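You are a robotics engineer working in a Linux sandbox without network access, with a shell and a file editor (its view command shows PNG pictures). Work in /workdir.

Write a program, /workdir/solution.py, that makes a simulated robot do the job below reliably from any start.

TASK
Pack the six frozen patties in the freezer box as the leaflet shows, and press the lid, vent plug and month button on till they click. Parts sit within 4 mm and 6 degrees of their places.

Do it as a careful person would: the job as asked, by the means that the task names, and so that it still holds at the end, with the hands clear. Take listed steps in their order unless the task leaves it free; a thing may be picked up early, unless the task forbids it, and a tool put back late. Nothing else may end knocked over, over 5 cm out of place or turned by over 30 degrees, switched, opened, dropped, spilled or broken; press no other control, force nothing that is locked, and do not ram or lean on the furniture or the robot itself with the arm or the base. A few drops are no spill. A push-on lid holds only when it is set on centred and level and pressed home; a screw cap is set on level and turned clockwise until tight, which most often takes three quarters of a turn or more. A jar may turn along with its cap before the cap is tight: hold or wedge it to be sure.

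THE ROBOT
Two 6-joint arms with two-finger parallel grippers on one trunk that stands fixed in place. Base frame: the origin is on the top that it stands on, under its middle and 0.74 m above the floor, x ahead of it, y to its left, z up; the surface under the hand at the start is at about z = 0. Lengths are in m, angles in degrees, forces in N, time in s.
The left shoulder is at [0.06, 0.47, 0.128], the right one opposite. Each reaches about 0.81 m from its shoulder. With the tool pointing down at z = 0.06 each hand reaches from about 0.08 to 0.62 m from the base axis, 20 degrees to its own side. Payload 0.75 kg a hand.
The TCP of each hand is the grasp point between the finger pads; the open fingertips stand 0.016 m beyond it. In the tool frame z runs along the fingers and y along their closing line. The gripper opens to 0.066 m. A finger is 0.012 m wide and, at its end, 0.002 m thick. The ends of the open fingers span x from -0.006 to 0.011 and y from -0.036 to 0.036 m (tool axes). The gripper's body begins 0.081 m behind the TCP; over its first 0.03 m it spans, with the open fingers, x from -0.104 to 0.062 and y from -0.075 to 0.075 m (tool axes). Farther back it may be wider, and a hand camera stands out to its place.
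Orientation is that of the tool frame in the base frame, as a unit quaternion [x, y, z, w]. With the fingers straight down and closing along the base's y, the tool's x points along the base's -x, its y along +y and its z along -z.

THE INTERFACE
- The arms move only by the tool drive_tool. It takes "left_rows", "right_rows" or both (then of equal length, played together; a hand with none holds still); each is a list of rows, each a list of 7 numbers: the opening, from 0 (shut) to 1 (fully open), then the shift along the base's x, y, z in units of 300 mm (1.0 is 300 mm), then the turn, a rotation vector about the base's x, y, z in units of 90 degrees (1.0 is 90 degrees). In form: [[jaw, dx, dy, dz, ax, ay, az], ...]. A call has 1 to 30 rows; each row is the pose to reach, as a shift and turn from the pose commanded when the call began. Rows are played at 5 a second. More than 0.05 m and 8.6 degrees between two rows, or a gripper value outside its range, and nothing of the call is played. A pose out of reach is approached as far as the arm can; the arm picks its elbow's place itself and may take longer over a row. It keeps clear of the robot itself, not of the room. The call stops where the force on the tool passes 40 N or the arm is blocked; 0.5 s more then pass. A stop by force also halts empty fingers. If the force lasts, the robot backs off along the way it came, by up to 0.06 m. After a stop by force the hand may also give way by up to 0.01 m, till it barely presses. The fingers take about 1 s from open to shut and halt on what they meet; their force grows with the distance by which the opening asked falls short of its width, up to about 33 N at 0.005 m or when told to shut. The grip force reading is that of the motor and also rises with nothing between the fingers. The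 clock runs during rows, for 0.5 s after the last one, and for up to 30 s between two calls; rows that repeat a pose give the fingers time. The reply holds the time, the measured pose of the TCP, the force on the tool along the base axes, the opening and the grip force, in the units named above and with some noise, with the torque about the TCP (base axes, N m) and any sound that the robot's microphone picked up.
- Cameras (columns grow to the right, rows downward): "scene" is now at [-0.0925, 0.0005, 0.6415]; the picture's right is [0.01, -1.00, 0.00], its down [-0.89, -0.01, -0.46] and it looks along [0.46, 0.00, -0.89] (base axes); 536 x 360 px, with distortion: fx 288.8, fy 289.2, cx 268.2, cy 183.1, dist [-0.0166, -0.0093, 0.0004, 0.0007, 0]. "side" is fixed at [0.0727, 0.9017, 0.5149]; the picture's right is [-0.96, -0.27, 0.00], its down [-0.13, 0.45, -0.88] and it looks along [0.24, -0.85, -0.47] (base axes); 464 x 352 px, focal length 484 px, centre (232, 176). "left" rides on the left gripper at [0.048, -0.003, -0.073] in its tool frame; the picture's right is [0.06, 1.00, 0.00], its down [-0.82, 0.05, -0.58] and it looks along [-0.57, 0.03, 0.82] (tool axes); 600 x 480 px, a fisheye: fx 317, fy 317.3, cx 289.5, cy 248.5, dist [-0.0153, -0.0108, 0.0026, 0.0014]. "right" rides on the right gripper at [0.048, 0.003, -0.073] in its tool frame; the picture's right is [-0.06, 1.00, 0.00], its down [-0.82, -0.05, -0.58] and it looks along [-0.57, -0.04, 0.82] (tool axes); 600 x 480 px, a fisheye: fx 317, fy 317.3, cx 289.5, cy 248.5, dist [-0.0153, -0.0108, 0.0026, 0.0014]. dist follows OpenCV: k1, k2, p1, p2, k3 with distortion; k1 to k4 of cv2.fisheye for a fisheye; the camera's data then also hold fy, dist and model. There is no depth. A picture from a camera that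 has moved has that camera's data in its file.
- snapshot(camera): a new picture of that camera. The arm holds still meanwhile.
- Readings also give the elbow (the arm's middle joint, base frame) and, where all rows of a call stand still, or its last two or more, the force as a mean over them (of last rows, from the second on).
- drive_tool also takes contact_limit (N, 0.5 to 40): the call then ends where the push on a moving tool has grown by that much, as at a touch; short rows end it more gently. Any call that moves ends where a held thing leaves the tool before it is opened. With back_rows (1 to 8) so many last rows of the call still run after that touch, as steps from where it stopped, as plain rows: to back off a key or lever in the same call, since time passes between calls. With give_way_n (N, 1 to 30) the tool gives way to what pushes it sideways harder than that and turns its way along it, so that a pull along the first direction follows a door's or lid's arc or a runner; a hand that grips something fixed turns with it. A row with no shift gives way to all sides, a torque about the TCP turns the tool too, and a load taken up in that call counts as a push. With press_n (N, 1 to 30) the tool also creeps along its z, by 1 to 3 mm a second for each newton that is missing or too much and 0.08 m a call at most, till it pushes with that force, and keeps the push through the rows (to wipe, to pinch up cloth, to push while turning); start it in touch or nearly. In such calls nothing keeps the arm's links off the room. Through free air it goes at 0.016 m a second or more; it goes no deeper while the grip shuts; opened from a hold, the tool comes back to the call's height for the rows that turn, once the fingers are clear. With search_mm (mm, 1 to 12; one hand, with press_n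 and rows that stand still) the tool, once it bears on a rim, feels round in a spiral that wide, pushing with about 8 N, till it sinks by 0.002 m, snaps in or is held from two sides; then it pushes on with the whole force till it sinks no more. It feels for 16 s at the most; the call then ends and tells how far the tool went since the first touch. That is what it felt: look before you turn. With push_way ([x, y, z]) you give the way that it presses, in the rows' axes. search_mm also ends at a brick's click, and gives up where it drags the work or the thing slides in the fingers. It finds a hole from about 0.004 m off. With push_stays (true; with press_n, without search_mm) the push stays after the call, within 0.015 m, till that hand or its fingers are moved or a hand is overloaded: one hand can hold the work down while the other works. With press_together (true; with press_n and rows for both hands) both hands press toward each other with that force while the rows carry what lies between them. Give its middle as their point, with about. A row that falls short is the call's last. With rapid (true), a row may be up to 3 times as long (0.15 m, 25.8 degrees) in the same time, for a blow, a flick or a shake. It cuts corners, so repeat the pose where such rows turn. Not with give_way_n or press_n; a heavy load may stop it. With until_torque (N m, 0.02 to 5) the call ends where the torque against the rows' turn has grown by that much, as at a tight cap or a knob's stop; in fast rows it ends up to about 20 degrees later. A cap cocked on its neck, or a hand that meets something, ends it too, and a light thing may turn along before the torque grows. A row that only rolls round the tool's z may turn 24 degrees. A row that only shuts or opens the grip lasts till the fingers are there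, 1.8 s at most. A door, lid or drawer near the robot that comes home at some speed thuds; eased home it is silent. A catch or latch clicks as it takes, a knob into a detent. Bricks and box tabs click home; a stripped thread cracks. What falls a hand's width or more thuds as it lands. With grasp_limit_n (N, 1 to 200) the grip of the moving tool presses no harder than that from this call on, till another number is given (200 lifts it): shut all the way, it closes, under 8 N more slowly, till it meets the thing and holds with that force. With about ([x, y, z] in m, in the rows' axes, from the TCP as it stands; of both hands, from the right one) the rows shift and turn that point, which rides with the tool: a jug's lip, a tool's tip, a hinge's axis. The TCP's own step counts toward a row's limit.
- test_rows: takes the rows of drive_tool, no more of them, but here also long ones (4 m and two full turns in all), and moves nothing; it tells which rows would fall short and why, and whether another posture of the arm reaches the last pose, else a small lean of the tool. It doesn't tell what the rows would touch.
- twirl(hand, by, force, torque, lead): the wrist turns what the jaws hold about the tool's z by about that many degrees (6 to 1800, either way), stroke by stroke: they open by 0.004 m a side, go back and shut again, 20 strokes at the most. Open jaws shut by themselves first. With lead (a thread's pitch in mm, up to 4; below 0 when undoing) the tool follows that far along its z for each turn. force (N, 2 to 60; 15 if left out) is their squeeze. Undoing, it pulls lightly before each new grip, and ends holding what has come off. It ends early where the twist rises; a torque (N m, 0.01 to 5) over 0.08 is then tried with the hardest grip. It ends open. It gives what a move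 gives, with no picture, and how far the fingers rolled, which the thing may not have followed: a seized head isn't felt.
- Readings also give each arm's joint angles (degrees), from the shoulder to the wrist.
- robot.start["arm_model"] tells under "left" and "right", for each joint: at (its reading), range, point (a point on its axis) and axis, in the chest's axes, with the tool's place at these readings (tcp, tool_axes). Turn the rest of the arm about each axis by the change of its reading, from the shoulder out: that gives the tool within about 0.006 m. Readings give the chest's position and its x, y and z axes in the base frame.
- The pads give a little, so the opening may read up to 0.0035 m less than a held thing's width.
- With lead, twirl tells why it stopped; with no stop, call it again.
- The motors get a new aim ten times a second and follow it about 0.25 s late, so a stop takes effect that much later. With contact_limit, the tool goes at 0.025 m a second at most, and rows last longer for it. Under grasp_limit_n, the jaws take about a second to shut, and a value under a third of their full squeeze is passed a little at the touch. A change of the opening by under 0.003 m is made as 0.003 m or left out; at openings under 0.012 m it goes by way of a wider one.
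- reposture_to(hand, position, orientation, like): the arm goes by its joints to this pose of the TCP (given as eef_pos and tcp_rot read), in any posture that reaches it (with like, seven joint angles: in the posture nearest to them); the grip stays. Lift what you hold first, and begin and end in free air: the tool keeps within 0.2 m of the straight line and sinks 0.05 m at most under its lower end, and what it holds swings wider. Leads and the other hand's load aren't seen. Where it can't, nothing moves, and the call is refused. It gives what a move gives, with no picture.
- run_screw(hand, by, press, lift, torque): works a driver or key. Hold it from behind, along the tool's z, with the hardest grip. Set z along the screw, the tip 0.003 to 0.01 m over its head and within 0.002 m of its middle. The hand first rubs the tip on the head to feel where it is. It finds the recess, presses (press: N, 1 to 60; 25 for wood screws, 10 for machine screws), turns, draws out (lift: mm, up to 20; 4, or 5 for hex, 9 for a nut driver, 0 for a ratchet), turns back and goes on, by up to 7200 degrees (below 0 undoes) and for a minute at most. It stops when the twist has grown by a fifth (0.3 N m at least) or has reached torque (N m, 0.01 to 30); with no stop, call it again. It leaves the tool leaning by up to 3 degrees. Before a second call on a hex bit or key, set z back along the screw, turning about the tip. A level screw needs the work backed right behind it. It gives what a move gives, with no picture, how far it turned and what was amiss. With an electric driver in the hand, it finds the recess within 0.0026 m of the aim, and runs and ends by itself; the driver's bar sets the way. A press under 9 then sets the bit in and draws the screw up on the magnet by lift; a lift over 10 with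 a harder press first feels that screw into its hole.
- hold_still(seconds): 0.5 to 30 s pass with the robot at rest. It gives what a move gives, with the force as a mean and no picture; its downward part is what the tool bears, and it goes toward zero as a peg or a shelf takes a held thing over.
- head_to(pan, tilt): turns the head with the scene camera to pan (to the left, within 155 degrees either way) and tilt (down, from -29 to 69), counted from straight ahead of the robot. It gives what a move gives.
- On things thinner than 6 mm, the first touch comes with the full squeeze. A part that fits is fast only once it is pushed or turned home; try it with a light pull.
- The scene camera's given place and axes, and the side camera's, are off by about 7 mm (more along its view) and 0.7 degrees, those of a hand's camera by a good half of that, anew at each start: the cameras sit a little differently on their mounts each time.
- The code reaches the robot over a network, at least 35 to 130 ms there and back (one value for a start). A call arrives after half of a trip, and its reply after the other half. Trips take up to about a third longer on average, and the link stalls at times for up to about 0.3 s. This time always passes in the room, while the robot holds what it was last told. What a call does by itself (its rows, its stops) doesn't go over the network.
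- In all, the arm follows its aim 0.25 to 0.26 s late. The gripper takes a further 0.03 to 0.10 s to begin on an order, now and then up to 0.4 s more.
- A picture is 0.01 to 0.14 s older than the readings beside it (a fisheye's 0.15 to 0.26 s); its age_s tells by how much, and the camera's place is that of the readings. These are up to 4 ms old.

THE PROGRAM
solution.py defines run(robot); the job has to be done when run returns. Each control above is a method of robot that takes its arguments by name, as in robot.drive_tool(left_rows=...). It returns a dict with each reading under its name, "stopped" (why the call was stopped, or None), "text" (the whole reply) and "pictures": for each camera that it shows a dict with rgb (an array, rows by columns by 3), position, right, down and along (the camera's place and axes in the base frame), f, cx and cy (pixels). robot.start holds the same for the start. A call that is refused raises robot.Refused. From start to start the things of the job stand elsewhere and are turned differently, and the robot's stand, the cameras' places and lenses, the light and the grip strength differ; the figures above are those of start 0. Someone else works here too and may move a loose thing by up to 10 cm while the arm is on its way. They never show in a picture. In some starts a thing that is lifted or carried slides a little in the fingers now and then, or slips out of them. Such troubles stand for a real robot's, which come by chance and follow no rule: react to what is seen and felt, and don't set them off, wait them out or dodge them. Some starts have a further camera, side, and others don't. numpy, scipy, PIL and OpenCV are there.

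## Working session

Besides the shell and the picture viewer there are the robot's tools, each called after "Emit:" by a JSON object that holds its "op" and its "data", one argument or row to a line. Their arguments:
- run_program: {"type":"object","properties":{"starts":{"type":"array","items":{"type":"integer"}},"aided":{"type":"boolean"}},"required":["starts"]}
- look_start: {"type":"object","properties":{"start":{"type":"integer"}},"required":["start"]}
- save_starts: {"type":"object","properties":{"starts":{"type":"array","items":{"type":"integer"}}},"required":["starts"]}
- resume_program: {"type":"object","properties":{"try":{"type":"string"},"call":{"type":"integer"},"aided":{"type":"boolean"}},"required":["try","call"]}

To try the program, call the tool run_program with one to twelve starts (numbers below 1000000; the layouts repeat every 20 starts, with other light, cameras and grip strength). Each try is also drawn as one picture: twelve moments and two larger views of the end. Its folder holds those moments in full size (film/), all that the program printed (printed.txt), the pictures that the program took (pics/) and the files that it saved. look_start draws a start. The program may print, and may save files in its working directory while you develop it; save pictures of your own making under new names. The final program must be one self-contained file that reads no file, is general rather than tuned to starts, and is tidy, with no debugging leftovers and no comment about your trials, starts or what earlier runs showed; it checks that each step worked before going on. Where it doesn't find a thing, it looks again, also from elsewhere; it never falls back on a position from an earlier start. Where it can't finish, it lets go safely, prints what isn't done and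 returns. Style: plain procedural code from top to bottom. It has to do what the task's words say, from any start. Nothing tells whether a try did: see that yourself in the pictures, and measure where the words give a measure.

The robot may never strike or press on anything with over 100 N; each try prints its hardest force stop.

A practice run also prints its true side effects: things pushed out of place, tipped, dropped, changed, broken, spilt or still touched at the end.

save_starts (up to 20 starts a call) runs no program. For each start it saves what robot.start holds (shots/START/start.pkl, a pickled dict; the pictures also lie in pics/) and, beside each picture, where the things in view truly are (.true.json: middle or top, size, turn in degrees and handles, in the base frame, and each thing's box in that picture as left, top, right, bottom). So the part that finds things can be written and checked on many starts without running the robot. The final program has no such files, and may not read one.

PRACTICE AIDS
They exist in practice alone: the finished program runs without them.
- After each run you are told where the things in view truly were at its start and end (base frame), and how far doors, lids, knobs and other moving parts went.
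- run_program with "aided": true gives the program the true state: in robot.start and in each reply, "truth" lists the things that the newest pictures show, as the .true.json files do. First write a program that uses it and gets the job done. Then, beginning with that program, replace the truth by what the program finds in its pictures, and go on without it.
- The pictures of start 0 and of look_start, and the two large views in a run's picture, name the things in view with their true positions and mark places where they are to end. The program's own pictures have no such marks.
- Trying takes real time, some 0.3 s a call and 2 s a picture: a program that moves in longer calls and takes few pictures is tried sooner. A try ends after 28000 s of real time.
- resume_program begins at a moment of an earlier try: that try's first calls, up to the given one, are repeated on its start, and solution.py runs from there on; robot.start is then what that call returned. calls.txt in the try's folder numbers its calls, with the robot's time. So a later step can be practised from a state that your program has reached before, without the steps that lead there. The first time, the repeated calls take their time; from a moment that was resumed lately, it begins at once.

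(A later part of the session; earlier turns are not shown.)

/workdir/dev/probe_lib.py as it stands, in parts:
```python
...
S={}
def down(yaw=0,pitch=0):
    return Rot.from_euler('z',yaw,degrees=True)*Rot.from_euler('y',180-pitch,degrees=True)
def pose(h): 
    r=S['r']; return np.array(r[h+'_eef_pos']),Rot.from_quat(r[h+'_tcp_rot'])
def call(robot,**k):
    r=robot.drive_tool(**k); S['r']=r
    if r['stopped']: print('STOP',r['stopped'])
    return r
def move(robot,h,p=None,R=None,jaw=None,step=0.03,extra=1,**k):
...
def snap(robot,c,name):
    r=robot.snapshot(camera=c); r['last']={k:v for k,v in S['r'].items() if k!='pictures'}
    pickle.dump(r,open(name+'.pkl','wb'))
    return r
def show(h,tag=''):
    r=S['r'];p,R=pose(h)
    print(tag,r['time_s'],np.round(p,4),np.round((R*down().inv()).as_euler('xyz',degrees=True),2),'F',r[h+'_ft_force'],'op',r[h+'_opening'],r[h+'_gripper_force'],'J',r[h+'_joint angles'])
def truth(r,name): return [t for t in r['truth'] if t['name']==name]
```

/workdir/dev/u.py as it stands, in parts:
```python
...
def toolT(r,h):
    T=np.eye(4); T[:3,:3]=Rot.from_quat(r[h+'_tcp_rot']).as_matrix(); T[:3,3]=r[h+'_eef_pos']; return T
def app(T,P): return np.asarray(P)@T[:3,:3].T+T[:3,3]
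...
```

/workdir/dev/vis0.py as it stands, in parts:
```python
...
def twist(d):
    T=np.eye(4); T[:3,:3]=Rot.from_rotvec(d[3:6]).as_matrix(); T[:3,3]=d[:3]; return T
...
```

View /workdir/v.png

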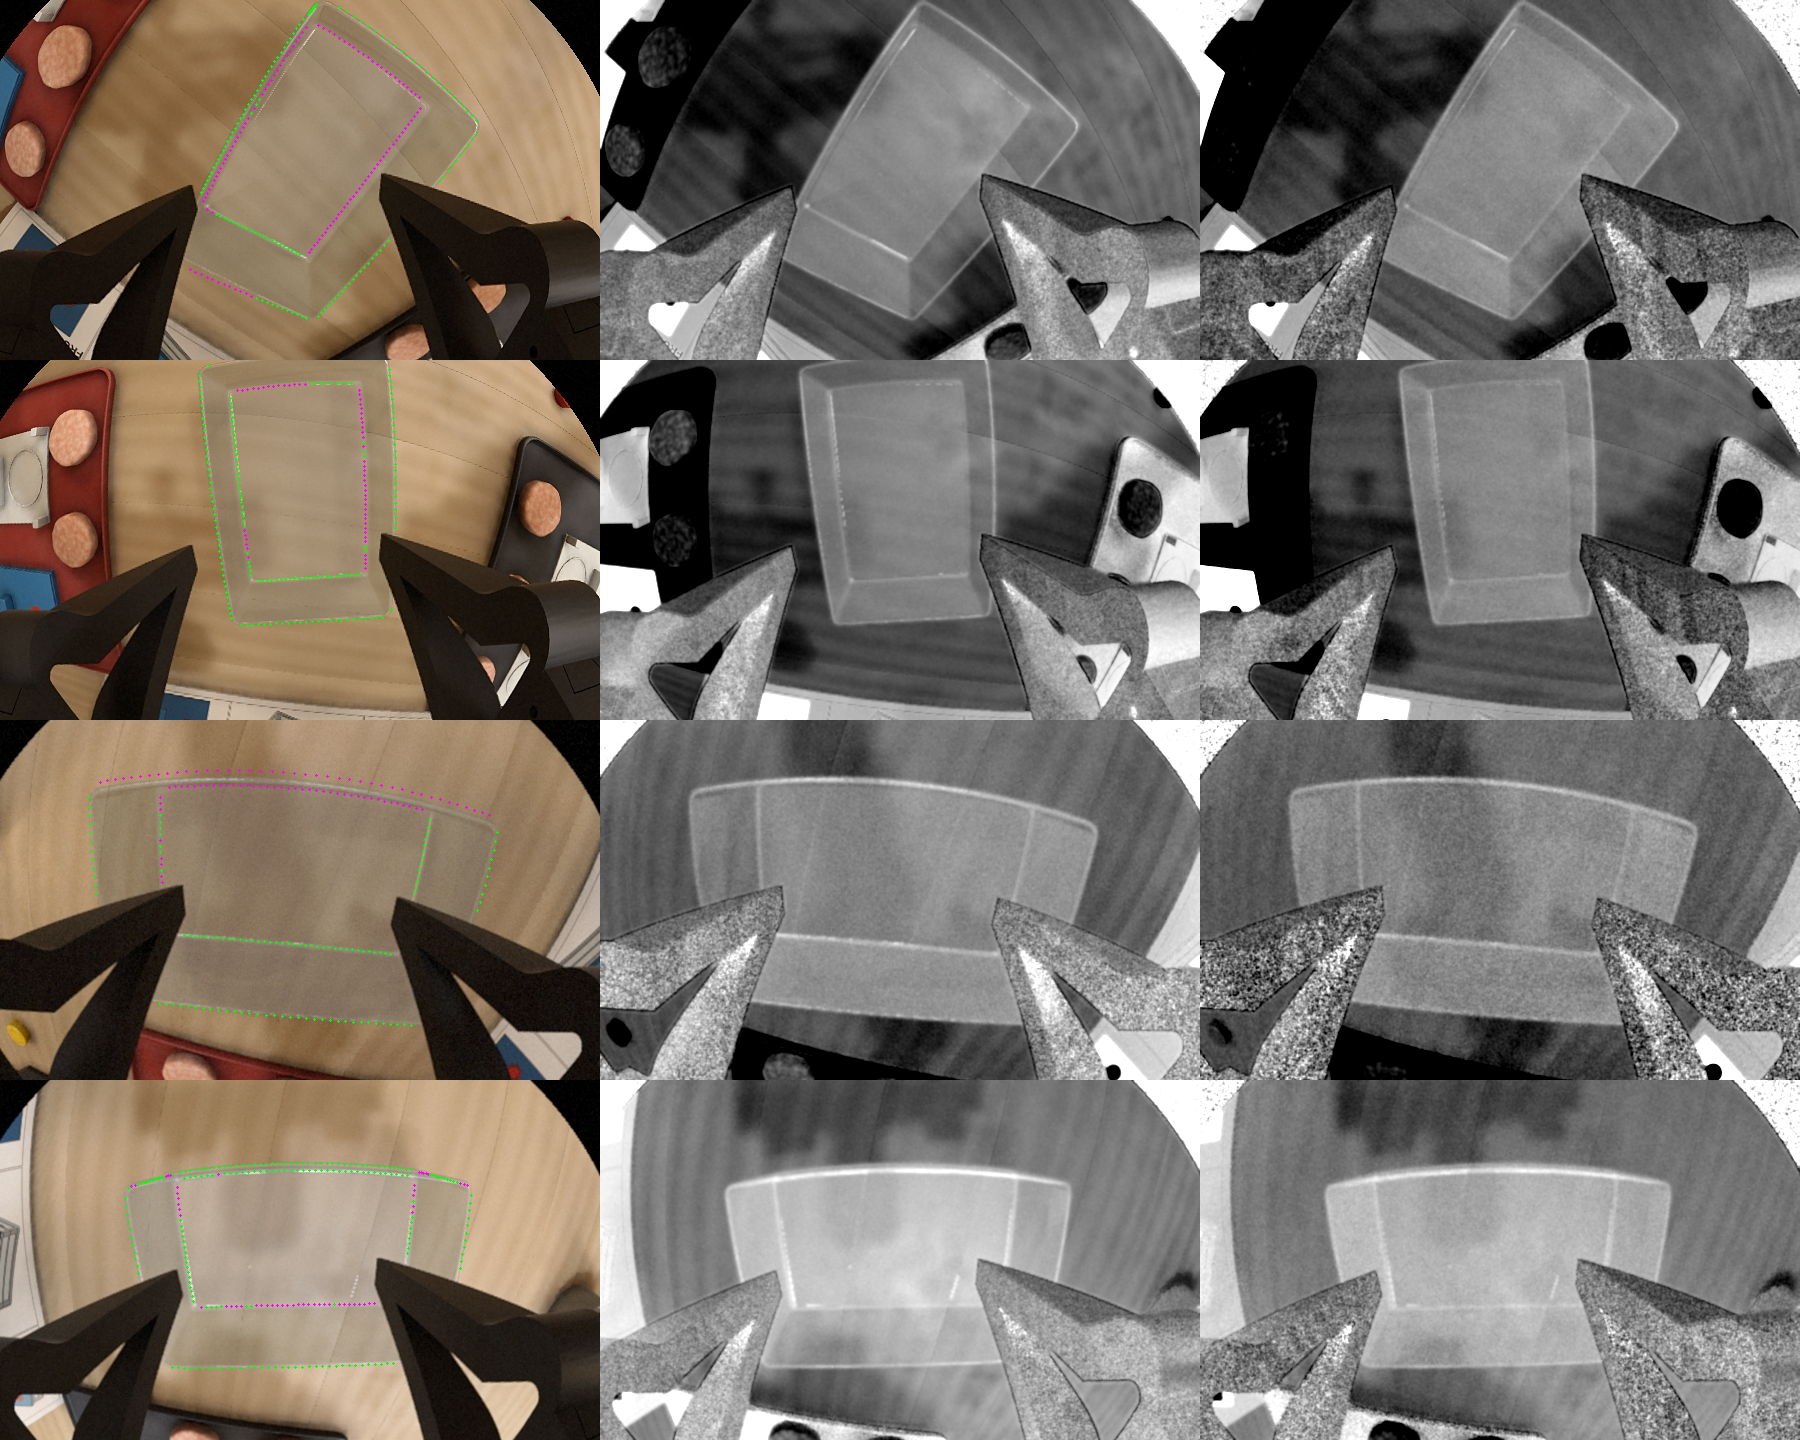

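```bash
cd /workdir; cat dev/probe_lib.py > solution.py; cat >> solution.py <<'EOF'
def run(robot):
    S['r']=robot.start
    log=[]
    C={h:list(pose(h)) for h in ('left','right')}
    def rel(h,ds,tag,jaw=1.0,**k):
        rows=[[jaw,*(np.array(d[:3])/0.3),*(np.array(d[3:] if len(d)>3 else [0,0,0])/90)] for d in ds]
        r=call(robot,**{h+'_rows':[[float(x) for x in r] for r in rows]},**k)
        d=ds[-1]; C[h][0]=C[h][0]+np.array(d[:3])
        if len(d)>3: C[h][1]=Rot.from_rotvec(d[3:],degrees=True)*C[h][1]
        log.append(dict(tag=tag,h=h,cp=C[h][0].copy(),cq=C[h][1].as_quat(),r={k:v for k,v in r.items() if k not in('truth','pictures')}))
    def goto(h,p,R,tag,**k):
        d=np.r_[np.array(p)-C[h][0],(R*C[h][1].inv()).as_rotvec(degrees=True)]
        n=int(max(1,np.ceil(np.linalg.norm(d[:3])/.025),np.ceil(np.linalg.norm(d[3:])/7)))
        rel(h,[d*(i+1)/n for i in range(n)],tag,**k)
    goto('right',[0.25,-0.25,0.2],down(0),'go')
    rng=np.random.default_rng(0)
    for h,s in (('left',1),('right',-1)):
        goto(h,[0.16,0.0,0.15],down(0),'go')
        goto(h,[0.16,0.0,0.11],down(0),'go')
        for a in range(3):
            for sg in (1,-1):
                for i in range(8): rel(h,[np.eye(3)[a]*sg*0.0015],f'st{a}{sg}')
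        for i in range(10): rel(h,[[0,0,-0.004],[0,0,-0.008]],'desc')
        for i in range(3): rel(h,[[0,0,0.015],[0,0,0.03]],'asc')
        for i in range(8):
            p=np.array([0.16,0,0.11])+rng.uniform(-.02,.02,3)
            goto(h,p,down(0),'rand')
            rel(h,[[0,0,0]]*5,'wait')
            v=np.array([1,1,1,.2e3*1,.2e3,.2e3])*0.008
            rel(h,[v*(-0.75)**k for k in range(10)]+[v*0],'dither')
        goto(h,[0.16,0.0,0.15],down(0),'go')
        goto(h,[0.2,s*0.25,0.2],down(0),'go')
    pickle.dump((robot.start['arm_model'],log),open('log.pkl','wb'))
    h='left'
    a=np.radians(12); w=np.array([0.317,-0.007])+0.054*np.array([-np.sin(a),np.cos(a)])
    move(robot,h,[*w,0.12],down(12),jaw=0.4); move(robot,h,[*w,0.065],down(12)); show(h)
    move(robot,h,jaw=0,extra=4,grasp_limit_n=15); show(h); print(S['r']['text']); snap(robot,h,'held')
    move(robot,h,[*w,0.08],down(12),step=.005); show(h); print(truth(snap(robot,'scene','s1'),'freezer box'))
    move(robot,h,[0.254,0.0,0.08],down(-90),step=.01); show(h); print(truth(snap(robot,'scene','s2'),'freezer box'))
    move(robot,h,[0.254,0.0,0.06],down(-90),step=.005); show(h)
    move(robot,h,jaw=0.3,extra=3); move(robot,h,[0.254,0,0.15]); show(h)
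EOF
```

```text
(no output)
```

Emit:
{"op": "run_program", "data": {
  "starts": [0],
  "aided": true
}}

```text
start 0: the program ran to its end; ended at 226 s after 190 calls; force stops 0; side effects: none; picture: runs/005_start0/film.png
truly, at the start (base frame, m): freezer box middle [0.317, -0.007, 0.037], turned 12.0 degrees; patty rack middle [0.345, 0.358, 0.015], turned -90.0 degrees; frozen patty middle [0.282, 0.219, 0.012], turned -90.0 degrees; frozen patty middle [0.382, 0.219, 0.012], turned 40.0 degrees; patty rack middle [0.482, 0.358, 0.015], turned -90.0 degrees; frozen patty middle [0.482, 0.219, 0.012], turned -20.0 degrees; frozen patty middle [0.282, -0.219, 0.012], turned 110.0 degrees; patty rack middle [0.341, -0.358, 0.015], turned -90.0 degrees; frozen patty middle [0.382, -0.219, 0.012], turned 50.0 degrees; frozen patty middle [0.482, -0.219, 0.012], turned -180.0 degrees; freezer box lid middle [0.48, -0.351, 0.019], turned -90.0 degrees; vent plug middle [0.152, 0.235, 0.007], turned -84.0 degrees; month button middle [0.037, -0.278, 0.007], turned 132.0 degrees; red tray middle [0.382, -0.315, 0.006], turned -90.0 degrees; black tray middle [0.382, 0.315, 0.006], turned -90.0 degrees; freezer box leaflet middle [0.643, 0.0, 0.133], turned -90.0 degrees
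truly, at the end (base frame, m): freezer box middle [0.203, 0.002, 0.037], turned -88.0 degrees; patty rack middle [0.345, 0.358, 0.015], turned -90.0 degrees; frozen patty middle [0.282, 0.219, 0.012], turned -90.0 degrees; frozen patty middle [0.382, 0.219, 0.012], turned 40.0 degrees; patty rack middle [0.482, 0.358, 0.015], turned -90.0 degrees; frozen patty middle [0.482, 0.219, 0.012], turned -20.0 degrees; frozen patty middle [0.282, -0.219, 0.012], turned 110.0 degrees; patty rack middle [0.341, -0.358, 0.015], turned -90.0 degrees; frozen patty middle [0.382, -0.219, 0.012], turned 50.0 degrees; frozen patty middle [0.482, -0.219, 0.012], turned -180.0 degrees; freezer box lid middle [0.48, -0.351, 0.019], turned -90.0 degrees; vent plug middle [0.152, 0.235, 0.007], turned -84.0 degrees; month button middle [0.037, -0.278, 0.007], turned 132.0 degrees; red tray middle [0.382, -0.315, 0.006], turned -90.0 degrees; black tray middle [0.382, 0.315, 0.006], turned -90.0 degrees; freezer box leaflet middle [0.643, 0.0, 0.133], turned -90.0 degrees
 212.5 [0.308  0.0433 0.0702] [-0.15 -0.33 11.82] F [0.6, -0.5, 3.6] op 0.0261 0.1 J [59.9, 30.9, 0.0, 75.6, -0.2, 73.3, 71.7]
 215.1 [0.3068 0.0422 0.069 ] [-0.23  0.02 11.71] F [-1.9, 4.2, 3.0] op 0.0026 17.5 J [60.0, 30.9, 0.0, 75.8, 0.1, 73.0, 71.6]
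time_s: 215.1
left_eef_pos: [0.3068, 0.0422, 0.069]
left_tcp_rot: [-0.102, 0.995, -0.002, 0.0]
left_ft_force: [-1.9, 4.2, 3.0]
left_mean force: [-0.64, 1.34, 3.09]
left_moment: [-0.27, 0.04, -0.09]
left_opening: 0.0026
left_gripper_force: 17.5
left_joint angles: [60.0, 30.9, 0.0, 75.8, 0.1, 73.0, 71.6]
left_elbow: [0.1629, 0.292, 0.3549]
right_eef_pos: [0.1987, -0.2486, 0.2033]
right_tcp_rot: [-0.001, 1.0, -0.002, 0.002]
right_ft_force: [2.6, 4.7, 0.2]
right_mean force: [2.72, 5.06, 0.66]
right_moment: [0.1, -0.15, 0.01]
right_opening: 0.066
right_gripper_force: 0.0
right_joint angles: [58.2, -18.3, 0.0, 113.7, -0.3, 84.6, 58.0]
right_elbow: [0.0398, -0.502, 0.432]
left joints allow a turn about the tool's z of: [240.0, -100.0]
chest position: [0.0002, 0.0002, 0.1278]
chest axes: [[1.0, 0.0, 0.0], [0.0, 1.0, 0.0], [0.0, 0.0, 1.0]]
head pan, tilt: [0.4, 62.5]
 216.7 [0.3049 0.0463 0.069 ] [ 0.71  0.16 11.94] F [4.0, -8.3, -2.9] op 0.0026 17.3 J [60.0, 30.7, 0.0, 76.1, 0.0, 73.9, 71.8]
[{'name': 'freezer box', 'centre': [0.316, -0.002, 0.037], 'size': [0.172, 0.11, 0.073], 'yaw': 14.0, 'tilt': 0, 'foot_top_z': [0.0, 0.073]}]
 220.6 [0.2561 0.0049 0.0853] [ -1.78   0.82 -89.2 ] F [-5.3, 12.2, -3.6] op 0.0026 17.3 J [66.6, 33.7, 0.0, 67.7, 1.3, 80.1, -22.9]
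[{'name': 'freezer box', 'centre': [0.203, 0.009, 0.055], 'size': [0.172, 0.11, 0.073], 'yaw': -87.0, 'tilt': 2, 'foot_top_z': [0.017, 0.094]}]
 223.2 [ 0.255  -0.0026  0.069 ] [  0.    -0.49 -90.16] F [-1.0, 2.4, 9.5] op 0.0026 16.3 J [67.5, 34.4, 0.0, 69.7, 0.2, 75.5, -22.8]
 226.3 [ 0.2528 -0.0007  0.1331] [ -0.81   0.97 -90.33] F [1.2, -1.7, -4.5] op 0.0198 0.0 J [67.6, 33.0, 0.0, 59.7, 0.3, 88.5, -22.9]
```

```bash
cd /workdir/dev; cat > kin.py <<'EOF'
from vis0 import *
IDX=[0,1,3,4,5,6]
def fk(m,q):
    T=np.eye(4); ax=[];pt=[]
    for i,a in zip(IDX,q):
        u=np.array(m['axis'][i]); u=u/np.linalg.norm(u); p=np.array(m['point'][i])+[0,0,.128]
        ax.append(T[:3,:3]@u); pt.append(app(T,p))
        M=np.eye(4); M[:3,:3]=Rot.from_rotvec(u*(a-np.radians(m['at'][i]))).as_matrix(); M[:3,3]=p-M[:3,:3]@p; T=T@M
    E=np.eye(4); E[:3,:3]=Rot.from_matrix(np.array(m['tool_axes']).T).as_matrix(); E[:3,3]=np.array(m['tcp'])+[0,0,.128]; T=T@E
    return T,np.array([np.r_[np.cross(a,T[:3,3]-p),a] for a,p in zip(ax,pt)]).T
def ik(m,T,q):
    q=q.copy()
    for _ in range(8):
        A,J=fk(m,q); q+=np.linalg.solve(J,np.r_[T[:3,3]-A[:3,3],Rot.from_matrix(T[:3,:3]@A[:3,:3].T).as_rotvec()])
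    return q
EOF
cat > an1.py <<'EOF'
from kin import *
am,log=pickle.load(open('/workdir/runs/005_start0/log.pkl','rb'))
for e in log:
    h=e['h']; r=e['r']
    if h!=sys.argv[1]: continue
    q0=np.radians(np.array(r[h+'_joint angles'])[IDX]); T=toolT(r,h); q=ik(am[h],T,q0)
    C=np.eye(4); C[:3,:3]=Rot.from_quat(e['cq']).as_matrix(); C[:3,3]=e['cp']; qc=ik(am[h],C,q0)
    f=lambda v,n=1:' '.join(f'{x:6.{n}f}' for x in v)
    print(f"{e['tag']:7}",f"{r['time_s']:6.1f}",'p',f(T[:3,3]*1e3),'|e',f((T[:3,3]-e['cp'])*1e3),'|dq',f(np.degrees(q-qc),2),'|F',f(r[h+'_ft_force']))
EOF
python3 an1.py left
```

```text
go         4.0 p  158.7    1.3  157.0 |e   -1.3    1.3    7.0 |dq   0.28  -0.78  -0.09  -0.38   0.44   0.19 |F    1.0    0.1    3.3
go         5.0 p  159.0    1.1  116.7 |e   -1.0    1.1    6.7 |dq   0.29  -0.86   0.09  -0.50   0.31   0.39 |F    0.8   -0.2    2.8
st01       5.9 p  158.9    1.0  116.1 |e   -2.6    1.0    6.1 |dq   0.48  -0.88   0.25  -0.50   0.18   0.58 |F    0.0   -0.5    3.5
st01       6.7 p  159.9    1.6  115.5 |e   -3.1    1.6    5.5 |dq   0.53  -1.00   0.56  -0.50  -0.02   0.74 |F   -1.1    1.2    2.5
st01       7.5 p  162.0    1.7  115.1 |e   -2.5    1.7    5.1 |dq   0.45  -0.98   0.61  -0.50  -0.08   0.55 |F   -1.1    2.2    1.9
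st01       8.4 p  163.5    2.0  115.1 |e   -2.5    2.0    5.1 |dq   0.44  -1.05   0.71  -0.50  -0.13   0.54 |F    0.1    0.5    2.2
st01       9.2 p  164.8    2.3  114.0 |e   -2.7    2.3    4.0 |dq   0.43  -0.90   0.68  -0.43   0.00   0.51 |F   -1.6    5.6    0.6
st01      10.0 p  166.1    2.5  114.0 |e   -2.9    2.5    4.0 |dq   0.45  -0.95   0.77  -0.43  -0.03   0.53 |F   -1.2    4.7    1.9
st01      10.8 p  168.3    3.4  113.6 |e   -2.2    3.4    3.6 |dq   0.34  -1.08   1.07  -0.43  -0.20   0.42 |F   -2.1    6.0    1.1
st01      11.7 p  169.2    3.5  112.5 |e   -2.8    3.5    2.5 |dq   0.41  -1.01   1.16  -0.46  -0.26   0.51 |F   -2.2    8.1    0.0
st0-1     12.5 p  169.2    3.4  112.5 |e   -1.3    3.4    2.5 |dq   0.24  -0.92   1.01  -0.46  -0.20   0.34 |F   -0.2    5.4    0.1
st0-1     13.3 p  169.2    3.4  112.4 |e    0.2    3.4    2.4 |dq   0.07  -0.84   0.91  -0.46  -0.17   0.16 |F   -1.2    6.2   -0.4
st0-1     14.2 p  168.9    3.2  112.4 |e    1.4    3.2    2.4 |dq  -0.06  -0.75   0.75  -0.46  -0.11   0.03 |F   -0.5    4.6    0.8
st0-1     15.0 p  167.3    2.7  112.2 |e    1.3    2.7    2.2 |dq  -0.04  -0.64   0.62  -0.46  -0.08   0.05 |F    0.7    2.2    0.4
st0-1     15.8 p  165.3    2.2  112.1 |e    0.8    2.2    2.1 |dq   0.04  -0.56   0.51  -0.46  -0.05   0.13 |F    1.4   -4.2    2.8
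st0-1     16.6 p  163.7    1.9  112.0 |e    0.7    1.9    2.0 |dq   0.07  -0.42   0.30  -0.48   0.14   0.28 |F    0.7   -2.8    1.7
st0-1     17.4 p  162.0    1.5  112.0 |e    0.5    1.5    2.0 |dq   0.10  -0.35   0.18  -0.48   0.18   0.31 |F    0.9   -1.7    1.5
st0-1     18.3 p  160.9    1.4  112.1 |e    0.9    1.4    2.1 |dq   0.06  -0.32   0.11  -0.48   0.23   0.27 |F    1.2   -1.9    1.0
st11      19.1 p  160.3    2.8  109.9 |e    0.3    1.3   -0.1 |dq   0.16   0.01   0.01  -0.55   0.34   0.39 |F    2.7   -7.0    2.1
st11      19.9 p  160.2    4.5  107.4 |e    0.2    1.5   -2.6 |dq   0.19   0.23   0.13  -0.60   0.21   0.43 |F    2.6  -10.8    0.7
st11      20.7 p  159.7    6.2  104.8 |e   -0.3    1.7   -5.2 |dq   0.22   0.54   0.14  -0.56   0.26   0.46 |F    2.6  -13.3    0.4
st11      21.5 p  159.7    7.1  103.5 |e   -0.3    1.1   -6.5 |dq   0.25   0.80  -0.02  -0.59   0.27   0.49 |F    3.2  -14.7   -0.6
st11      22.4 p  159.0    9.3  103.7 |e   -1.0    1.8   -6.3 |dq   0.31   0.63   0.23  -0.59   0.20   0.56 |F    3.1  -13.6   -0.3
st11      23.2 p  158.8   10.5  103.1 |e   -1.2    1.5   -6.9 |dq   0.35   0.71   0.22  -0.59   0.13   0.48 |F    3.0  -14.3    0.1
st11      24.0 p  158.3   11.8  103.8 |e   -1.7    1.3   -6.2 |dq   0.41   0.69   0.11  -0.59   0.25   0.66 |F    2.5  -13.9   -0.7
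st11      24.8 p  158.2   13.0  103.5 |e   -1.8    1.0   -6.5 |dq   0.43   0.76   0.06  -0.59   0.23   0.57 |F    2.8  -14.3   -0.2
st1-1     25.6 p  158.2   13.0  103.6 |e   -1.8    2.5   -6.4 |dq   0.39   0.47   0.51  -0.59   0.07   0.64 |F    1.2   -6.7   -2.3
st1-1     26.4 p  158.2   13.0  103.8 |e   -1.8    4.0   -6.2 |dq   0.36   0.17   0.96  -0.59  -0.07   0.61 |F    0.2    0.2   -3.9
st1-1     27.3 p  158.5   11.4  106.1 |e   -1.5    3.9   -3.9 |dq   0.34  -0.16   1.03  -0.63  -0.18   0.60 |F   -0.6    3.3   -3.2
st1-1     28.1 p  158.9   10.3  107.9 |e   -1.1    4.3   -2.1 |dq   0.26  -0.46   1.17  -0.58  -0.23   0.50 |F   -1.0    4.5   -2.6
st1-1     28.9 p  159.1    8.7  110.3 |e   -0.9    4.2    0.3 |dq   0.22  -0.70   1.08  -0.53  -0.14   0.45 |F   -1.4    8.9   -3.2
st1-1     29.8 p  159.4    7.3  112.8 |e   -0.6    4.3    2.8 |dq   0.15  -1.06   1.17  -0.46  -0.20   0.36 |F   -1.1   10.3   -1.2
st1-1     30.6 p  159.7    6.0  112.8 |e   -0.3    4.5    2.8 |dq   0.11  -1.09   1.22  -0.46  -0.23   0.32 |F   -2.2   10.8   -2.1
st1-1     31.4 p  160.0    4.5  112.1 |e    0.0    4.5    2.1 |dq   0.09  -0.97   1.17  -0.48  -0.18   0.30 |F   -2.6   10.7   -1.8
st21      32.2 p  159.8    3.6  113.8 |e   -0.2    3.6    2.3 |dq   0.12  -0.89   1.00  -0.46  -0.20   0.33 |F   -1.9   10.4   -1.8
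st21      33.0 p  159.7    4.0  114.1 |e   -0.3    4.0    1.1 |dq   0.13  -0.84   1.16  -0.48  -0.30   0.34 |F   -2.0    9.8   -2.7
st21      33.9 p  159.6    4.2  114.4 |e   -0.4    4.2   -0.1 |dq   0.20  -0.78   1.28  -0.62  -0.40   0.43 |F   -1.4    9.5   -2.2
st21      34.7 p  160.0    3.6  116.8 |e    0.0    3.6    0.8 |dq   0.16  -0.68   0.95  -0.62  -0.16   0.40 |F   -1.5   10.6   -2.1
st21      35.5 p  159.9    3.8  117.4 |e   -0.1    3.8   -0.1 |dq   0.18  -0.61   1.01  -0.64  -0.18   0.41 |F   -1.0    7.9   -1.6
st21      36.3 p  159.7    3.9  118.2 |e   -0.3    3.9   -0.8 |dq   0.16  -0.59   1.12  -0.53  -0.28   0.37 |F   -1.7    6.1   -2.2
st21      37.1 p  159.9    3.4  120.5 |e   -0.1    3.4   -0.0 |dq   0.14  -0.52   0.84  -0.53  -0.08   0.35 |F   -1.5    8.4   -2.8
st21      38.0 p  159.8    3.7  120.8 |e   -0.2    3.7   -1.2 |dq   0.16  -0.46   0.98  -0.55  -0.17   0.37 |F   -1.0    7.7   -2.8
st2-1     38.8 p  159.8    3.2  121.2 |e   -0.2    3.2    0.7 |dq   0.17  -0.43   0.56  -0.55   0.22   0.38 |F   -0.5    7.3   -1.1
st2-1     39.6 p  160.2    2.2  121.1 |e    0.2    2.2    2.1 |dq   0.12  -0.50   0.41  -0.48   0.11   0.32 |F   -0.2   -1.1    1.6
st2-1     40.4 p  160.0    1.7  121.1 |e    0.0    1.7    3.6 |dq   0.18  -0.64   0.35  -0.55   0.07   0.39 |F    1.2   -3.5    2.9
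st2-1     41.2 p  160.3    0.9  120.8 |e    0.3    0.9    4.8 |dq   0.15  -0.68   0.17  -0.50   0.05   0.35 |F    1.4   -1.7    2.2
st2-1     42.0 p  160.1    1.2  119.6 |e    0.1    1.2    5.1 |dq   0.17  -0.68   0.11  -0.52   0.22   0.38 |F    0.2   -2.4    2.9
st2-1     42.9 p  160.0    2.0  117.1 |e    0.0    2.0    4.1 |dq   0.16  -0.81   0.52  -0.52  -0.05   0.38 |F    1.2   -2.3    3.4
st2-1     43.7 p  160.0    1.5  116.6 |e    0.0    1.5    5.1 |dq   0.17  -0.83   0.36  -0.50   0.02   0.38 |F    0.4   -1.2    3.3
st2-1     44.5 p  159.8    1.2  116.1 |e   -0.2    1.2    6.1 |dq   0.19  -0.90   0.28  -0.48   0.05   0.40 |F    1.0   -0.9    3.8
desc      45.5 p  159.9    1.7  108.5 |e   -0.1    1.7    6.5 |dq   0.16  -1.03   0.42  -0.48   0.05   0.38 |F   -0.7   -1.0    3.5
desc      46.5 p  160.2    0.6  100.8 |e    0.2    0.6    6.8 |dq   0.16  -0.84   0.04  -0.48   0.23   0.27 |F    0.7   -0.2    4.6
desc      47.6 p  159.9    1.3   92.2 |e   -0.1    1.3    6.2 |dq   0.17  -0.97   0.39  -0.48   0.02   0.30 |F   -0.2   -0.5    3.2
desc      48.6 p  159.9    1.8   85.0 |e   -0.1    1.8    7.0 |dq   0.16  -1.13   0.49  -0.49   0.07   0.30 |F    0.2   -0.6    3.7
desc      49.6 p  159.7    1.7   77.1 |e   -0.3    1.7    7.1 |dq   0.19  -1.14   0.50  -0.49   0.08   0.45 |F    0.5   -1.1    3.6
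desc      50.6 p  159.5    1.6   68.5 |e   -0.5    1.6    6.5 |dq   0.21  -1.11   0.57  -0.50  -0.02   0.49 |F    0.4   -0.8    3.2
desc      51.7 p  159.7    2.0   59.5 |e   -0.3    2.0    5.5 |dq   0.18  -1.13   0.80  -0.50  -0.24   0.36 |F    0.6   -0.2    3.4
desc      52.7 p  159.6    1.6   51.9 |e   -0.4    1.6    5.9 |dq   0.20  -1.10   0.68  -0.50  -0.14   0.39 |F    0.5   -0.9    3.6
desc      53.7 p  159.6    1.8   44.5 |e   -0.4    1.8    6.5 |dq   0.20  -1.19   0.72  -0.51  -0.09   0.39 |F   -0.2   -0.2    3.7
desc      54.8 p  159.4    2.5   37.5 |e   -0.6    2.5    7.5 |dq   0.20  -1.42   0.91  -0.51  -0.06   0.41 |F    0.8   -1.0    3.9
asc       55.8 p  158.7    6.2   49.0 |e   -1.3    6.2  -11.0 |dq   0.23   0.59   1.26  -0.59  -0.32   0.44 |F    0.5   -2.4   -5.5
asc       57.0 p  159.0    5.4   79.3 |e   -1.0    5.4  -10.7 |dq   0.25   0.47   1.35  -0.66  -0.44   0.55 |F    0.6   -2.1   -5.4
asc       58.0 p  159.2    4.3  108.3 |e   -0.8    4.3  -11.7 |dq   0.26   0.64   1.24  -0.67  -0.38   0.51 |F    0.5   -2.8   -5.6
rand      59.0 p  163.0   -5.0   96.4 |e   -2.5    4.2    4.8 |dq   0.42  -1.18   1.04  -0.60   0.13   0.56 |F   -2.1    7.0    1.2
wait      60.6 p  163.2   -5.5   95.9 |e   -2.3    3.7    4.3 |dq   0.40  -1.13   1.05  -0.58  -0.04   0.53 |F   -1.7    6.1    1.0
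dither    63.5 p  164.3   -6.3   93.2 |e   -1.2    2.9    1.6 |dq   0.26  -0.70   0.86  -0.49  -0.15   0.37 |F   -0.8    4.1    0.3
rand      64.5 p  141.1   12.9  121.1 |e    0.4    0.4   -5.4 |dq   0.19   0.65   0.03  -0.60   0.03   0.19 |F    2.2  -12.3   -1.3
wait      66.1 p  140.9   13.9  120.4 |e    0.2    1.4   -6.1 |dq   0.21   0.63   0.20  -0.64   0.11   0.22 |F    2.5  -12.6   -0.6
dither    68.9 p  140.1   14.8  120.8 |e   -0.6    2.3   -5.7 |dq   0.29   0.41   0.47  -0.64   0.06   0.30 |F    1.0   -5.2   -2.2
rand      69.9 p  161.7   13.4  115.0 |e   -2.6    4.2    3.3 |dq   0.40  -0.99   0.95  -0.51   0.16   0.40 |F   -3.1    8.6   -0.1
wait      71.6 p  162.0   12.6  114.4 |e   -2.3    3.4    2.7 |dq   0.39  -0.79   0.75  -0.51   0.16   0.38 |F   -2.2    9.2   -0.1
dither    74.4 p  163.8   10.8  114.1 |e   -0.5    1.6    2.4 |dq   0.22  -0.76   0.76  -0.50  -0.46   0.10 |F    0.9   -2.6    2.8
rand      75.4 p  177.2   14.1   96.7 |e   -0.2    1.5    6.6 |dq   0.23  -1.29   0.80  -0.61  -0.48   0.39 |F   -0.5   -1.1    4.0
wait      77.0 p  177.2   14.2   96.2 |e   -0.2    1.6    6.1 |dq   0.18  -1.27   0.86  -0.49  -0.54   0.31 |F    0.4   -1.0    3.0
dither    79.8 p  175.6   15.0   93.1 |e   -1.8    2.4    3.0 |dq   0.29  -0.99   1.02  -0.38  -0.48   0.17 |F    0.3   -1.8    2.5
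rand      80.9 p  174.3  -15.2  121.2 |e    0.0    3.5    2.0 |dq   0.06  -1.15   1.55  -0.37  -0.84  -0.01 |F   -2.3   10.7   -1.7
wait      82.5 p  174.3  -15.5  121.5 |e    0.0    3.2    2.3 |dq   0.06  -1.10   1.40  -0.37  -0.74  -0.00 |F   -2.1   10.9   -2.0
dither    85.3 p  173.2  -15.8  118.9 |e   -1.1    2.9   -0.3 |dq   0.19  -0.65   1.14  -0.36  -0.46   0.13 |F   -1.3    6.2   -1.7
rand      86.3 p  147.0   16.0  105.4 |e   -0.0    1.5   -6.3 |dq   0.14   0.60   0.28  -0.41  -0.02   0.01 |F    3.1  -12.9   -0.8
wait      88.0 p  147.1   16.6  104.6 |e    0.1    2.1   -7.1 |dq   0.11   0.53   0.55  -0.41  -0.22   0.10 |F    3.0  -12.5   -1.2
dither    90.8 p  146.7   17.2  105.4 |e   -0.3    2.7   -6.3 |dq   0.25   0.33   0.71  -0.64  -0.22   0.40 |F    2.7  -10.4   -1.1
rand      91.8 p  149.7    2.5   93.7 |e   -2.3    5.6    2.6 |dq   0.40  -1.22   1.51  -0.63  -0.17   0.56 |F   -2.0   10.7   -0.2
wait      93.4 p  149.8    1.5   93.7 |e   -2.2    4.6    2.6 |dq   0.40  -1.10   1.32  -0.60  -0.21   0.55 |F   -2.0    9.3   -0.1
dither    96.2 p  150.9   -0.1   94.8 |e   -1.1    3.0    3.7 |dq   0.29  -0.96   0.87  -0.56  -0.13   0.08 |F   -1.7    8.8   -0.4
rand      97.2 p  145.4    7.2  108.3 |e    0.4    0.4   -7.6 |dq   0.15   0.86   0.11  -0.52  -0.12  -0.08 |F    1.6  -10.6   -1.8
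wait      98.9 p  145.3    7.5  108.6 |e    0.3    0.7   -7.3 |dq   0.17   0.86   0.05  -0.54   0.05  -0.06 |F    1.8  -10.7   -1.8
dither   101.7 p  143.9    9.5  109.1 |e   -1.1    2.7   -6.8 |dq   0.34   0.38   0.72  -0.65  -0.17   0.48 |F   -0.1   -3.5   -3.0
go       102.7 p  159.0    2.1  151.6 |e   -1.0    2.1    1.6 |dq   0.34  -0.72   0.84  -0.65  -0.38   0.51 |F   -2.4   11.9   -2.9
go       105.5 p  200.1  247.2  204.6 |e    0.1   -2.8    4.6 |dq   0.51   0.08  -0.95  -0.27   0.43   0.54 |F    4.4   -6.2    1.9
```

```bash
cd /workdir/dev; cat > an2.py <<'EOF'
from kin import *
am,log=pickle.load(open('/workdir/runs/005_start0/log.pkl','rb'))
for h in ('left','right'):
    X=[];Y=[];Q=[];tags=[]
    for e in log:
        r=e['r']
        if e['h']!=h: continue
        q0=np.radians(np.array(r[h+'_joint angles'])[IDX]); T=toolT(r,h); q=ik(am[h],T,q0)
        C=np.eye(4); C[:3,:3]=Rot.from_quat(e['cq']).as_matrix(); C[:3,3]=e['cp']; qc=ik(am[h],C,q0)
        J=fk(am[h],q)[1]; X.append(q-qc); Y.append(J.T@np.r_[r[h+'_ft_force'],r[h+'_moment']]); Q.append(q); tags.append(e['tag'])
    X=np.array(X);Y=np.array(Y);Q=np.array(Q)
    dq=np.diff(Q,axis=0)
    for j in range(6):
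        k,c=np.polyfit(X[:,j],Y[:,j],1); x=np.degrees(X[1:,j]); d=np.degrees(dq[:,j])
        print(h,j,'k %.1f c %.2f res %.3f'%(k,c,(Y[:,j]-k*X[:,j]-c).std()),'tau range',np.round(np.percentile(Y[:,j],[3,97]),2),'lag up %.2f+-%.2f (%d) down %.2f+-%.2f (%d)'%(x[d>.15].mean(),x[d>.15].std(),(d>.15).sum(),x[d<-.15].mean(),x[d<-.15].std(),(d<-.15).sum()), 'tau up %.2f+-%.2f down %.2f+-%.2f'%(Y[1:,j][d>.15].mean(),Y[1:,j][d>.15].std(),Y[1:,j][d<-.15].mean(),Y[1:,j][d<-.15].std()))
D=pickle.load(open('cal2.pkl','rb'))
from scipy.optimize import least_squares
for R in ['004_start0','004_start20']:
  for h in ['left','right']:
    it=[v for k,v in D.items() if k[:2]==(R,h) and v['name']=='patty rack']
    for v in it:
        v['q']=ik(am[h],v['Twt'],np.radians(np.array(v['J'])[IDX])); v['Tt']=v['Two']@inv(v['T'])@v['Tct']
    def res(x,mode):
        o=[]
        for v in it:
            T=fk(am[h],v['q']+x[:6]*(mode>0))[0]@twist(x[6:12])
            T[:3,3]+=x[12:15]; T[:3,:3]=Rot.from_rotvec(x[15:18]).as_matrix()@T[:3,:3]
            o+=[(T[:3,3]-v['Tt'][:3,3])/.0003,Rot.from_matrix(T[:3,:3]@v['Tt'][:3,:3].T).as_rotvec()/.003]
        return np.r_[np.concatenate(o),x/np.r_[[.02]*6,[.003]*3,[.03]*3,([.001]*3+[.003]*3 if mode else [.01]*3+[.05]*3)]]
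    for mode in (0,1):
        s=least_squares(res,np.zeros(18),args=(mode,)); r=s.fun[:-18].reshape(-1,6); x=s.x
        print(R,h,mode,'rms mm',np.round(r[:,:3].std(0)*.3,2),'deg',np.round(np.degrees(r[:,3:].std(0)*.003),2),'dq',np.round(np.degrees(x[:6]),2),'tool',np.round(x[6:9]*1e3,1),np.round(np.degrees(x[9:12]),2),'w',np.round(x[12:15]*1e3,1),np.round(np.degrees(x[15:]),2))
EOF
python3 an2.py
```

```text
left 0 k 49.7 c -0.27 res 0.209 tau range [-0.52  0.36] lag up 0.12+-0.10 (9) down 0.38+-0.09 (11) tau up -0.10+-0.25 down 0.13+-0.22
left 1 k 39.0 c 0.25 res 0.949 tau range [-1.65  1.86] lag up -1.04+-0.18 (23) down 0.56+-0.19 (14) tau up -0.66+-1.03 down 0.73+-0.91
left 2 k 214.1 c -2.46 res 1.299 tau range [-3.57  3.29] lag up 0.39+-0.39 (32) down 1.10+-0.25 (22) tau up -1.85+-1.29 down 2.40+-0.92
left 3 k -18.1 c -0.17 res 0.105 tau range [-0.19  0.18] lag up -0.27+-0.00 (1) down -0.64+-0.00 (1) tau up -0.16+-0.00 down -0.12+-0.00
left 4 k -146.7 c -0.09 res 1.319 tau range [-2.7   2.09] lag up -0.25+-0.20 (21) down 0.02+-0.20 (33) tau up 0.74+-1.57 down -0.40+-1.34
left 5 k 2.5 c -0.02 res 0.021 tau range [-0.04  0.04] lag up 0.22+-0.19 (12) down 0.42+-0.16 (13) tau up -0.01+-0.02 down 0.01+-0.02
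right 0 k 27.5 c -0.14 res 0.232 tau range [-0.44  0.41] lag up 0.16+-0.09 (9) down 0.39+-0.12 (12) tau up -0.00+-0.19 down -0.05+-0.19
right 1 k 31.5 c 0.23 res 1.018 tau range [-1.57  2.25] lag up -0.63+-0.22 (22) down 0.86+-0.25 (17) tau up -0.10+-1.18 down 0.75+-0.99
right 2 k 218.3 c -3.24 res 1.512 tau range [-3.66  3.51] lag up 0.53+-0.36 (28) down 1.20+-0.28 (23) tau up -2.09+-1.13 down 1.84+-1.58
right 3 k -7.5 c -0.04 res 0.105 tau range [-0.16  0.19] lag up -0.48+-0.02 (3) down -0.62+-0.07 (2) tau up -0.09+-0.10 down -0.01+-0.08
right 4 k -120.6 c -0.61 res 1.493 tau range [-2.76  2.16] lag up -0.32+-0.17 (23) down -0.11+-0.24 (27) tau up 0.45+-1.34 down -1.12+-1.25
right 5 k 4.0 c -0.02 res 0.021 tau range [-0.04  0.05] lag up 0.19+-0.16 (9) down 0.48+-0.18 (12) tau up -0.01+-0.02 down 0.01+-0.02
004_start0 left 0 rms mm [0.23 0.24 0.45] deg [0.12 0.09 0.11] dq [0. 0. 0. 0. 0. 0.] tool [ 0.4 -0.1  1.2] [-0.13 -0.16 -1.02] w [0.1 0.5 2.9] [-0.33  1.09  1.28]
004_start0 left 1 rms mm [0.17 0.19 0.19] deg [0.06 0.08 0.04] dq [-0.3  -0.05 -0.04  0.82  0.9   0.52] tool [ 0.4  0.2 -0.3] [-0.09 -0.21 -1.16] w [2.8 0.3 0.5] [0.1  0.12 0.04]
004_start0 right 0 rms mm [0.45 0.27 0.59] deg [0.11 0.12 0.16] dq [0. 0. 0. 0. 0. 0.] tool [ 0.7 -0.3  1. ] [-0.29 -0.87 -1.71] w [ 1.  -3.9  1.9] [-1.86  1.    1.6 ]
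004_start0 right 1 rms mm [0.21 0.23 0.24] deg [0.05 0.08 0.03] dq [ 0.18  0.68 -0.6  -1.49  1.56 -0.73] tool [ 0.8 -0.1 -0.8] [-0.26 -0.9  -1.64] w [1.8 0.3 0.7] [-0.1  -0.05  0.04]
004_start20 left 0 rms mm [0.28 0.29 0.48] deg [0.14 0.09 0.14] dq [0. 0. 0. 0. 0. 0.] tool [ 0.6 -0.2  0.7] [ 0.1  0.1 -1.2] w [0.1 0.5 2.3] [-0.44  1.01  1.29]
004_start20 left 1 rms mm [0.26 0.25 0.23] deg [0.07 0.07 0.09] dq [-0.29 -0.04 -0.03  0.83  0.88  0.58] tool [ 0.6 -0.  -0.5] [ 0.15  0.05 -1.3 ] w [2.8 0.4 0.3] [0.   0.04 0.05]
004_start20 right 0 rms mm [0.52 0.29 0.5 ] deg [0.09 0.1  0.18] dq [0. 0. 0. 0. 0. 0.] tool [ 0.6 -0.4  1.6] [ 0.05  0.2  -1.4 ] w [ 0.8 -3.7  2.6] [-1.92  0.91  2.13]
004_start20 right 1 rms mm [0.17 0.25 0.2 ] deg [0.07 0.07 0.04] dq [ 0.28  0.54 -0.6  -1.59  1.6  -0.74] tool [ 0.7 -0.2 -0.3] [ 0.11  0.16 -1.67] w [1.8 0.4 0.6] [-0.12  0.    0.06]
```

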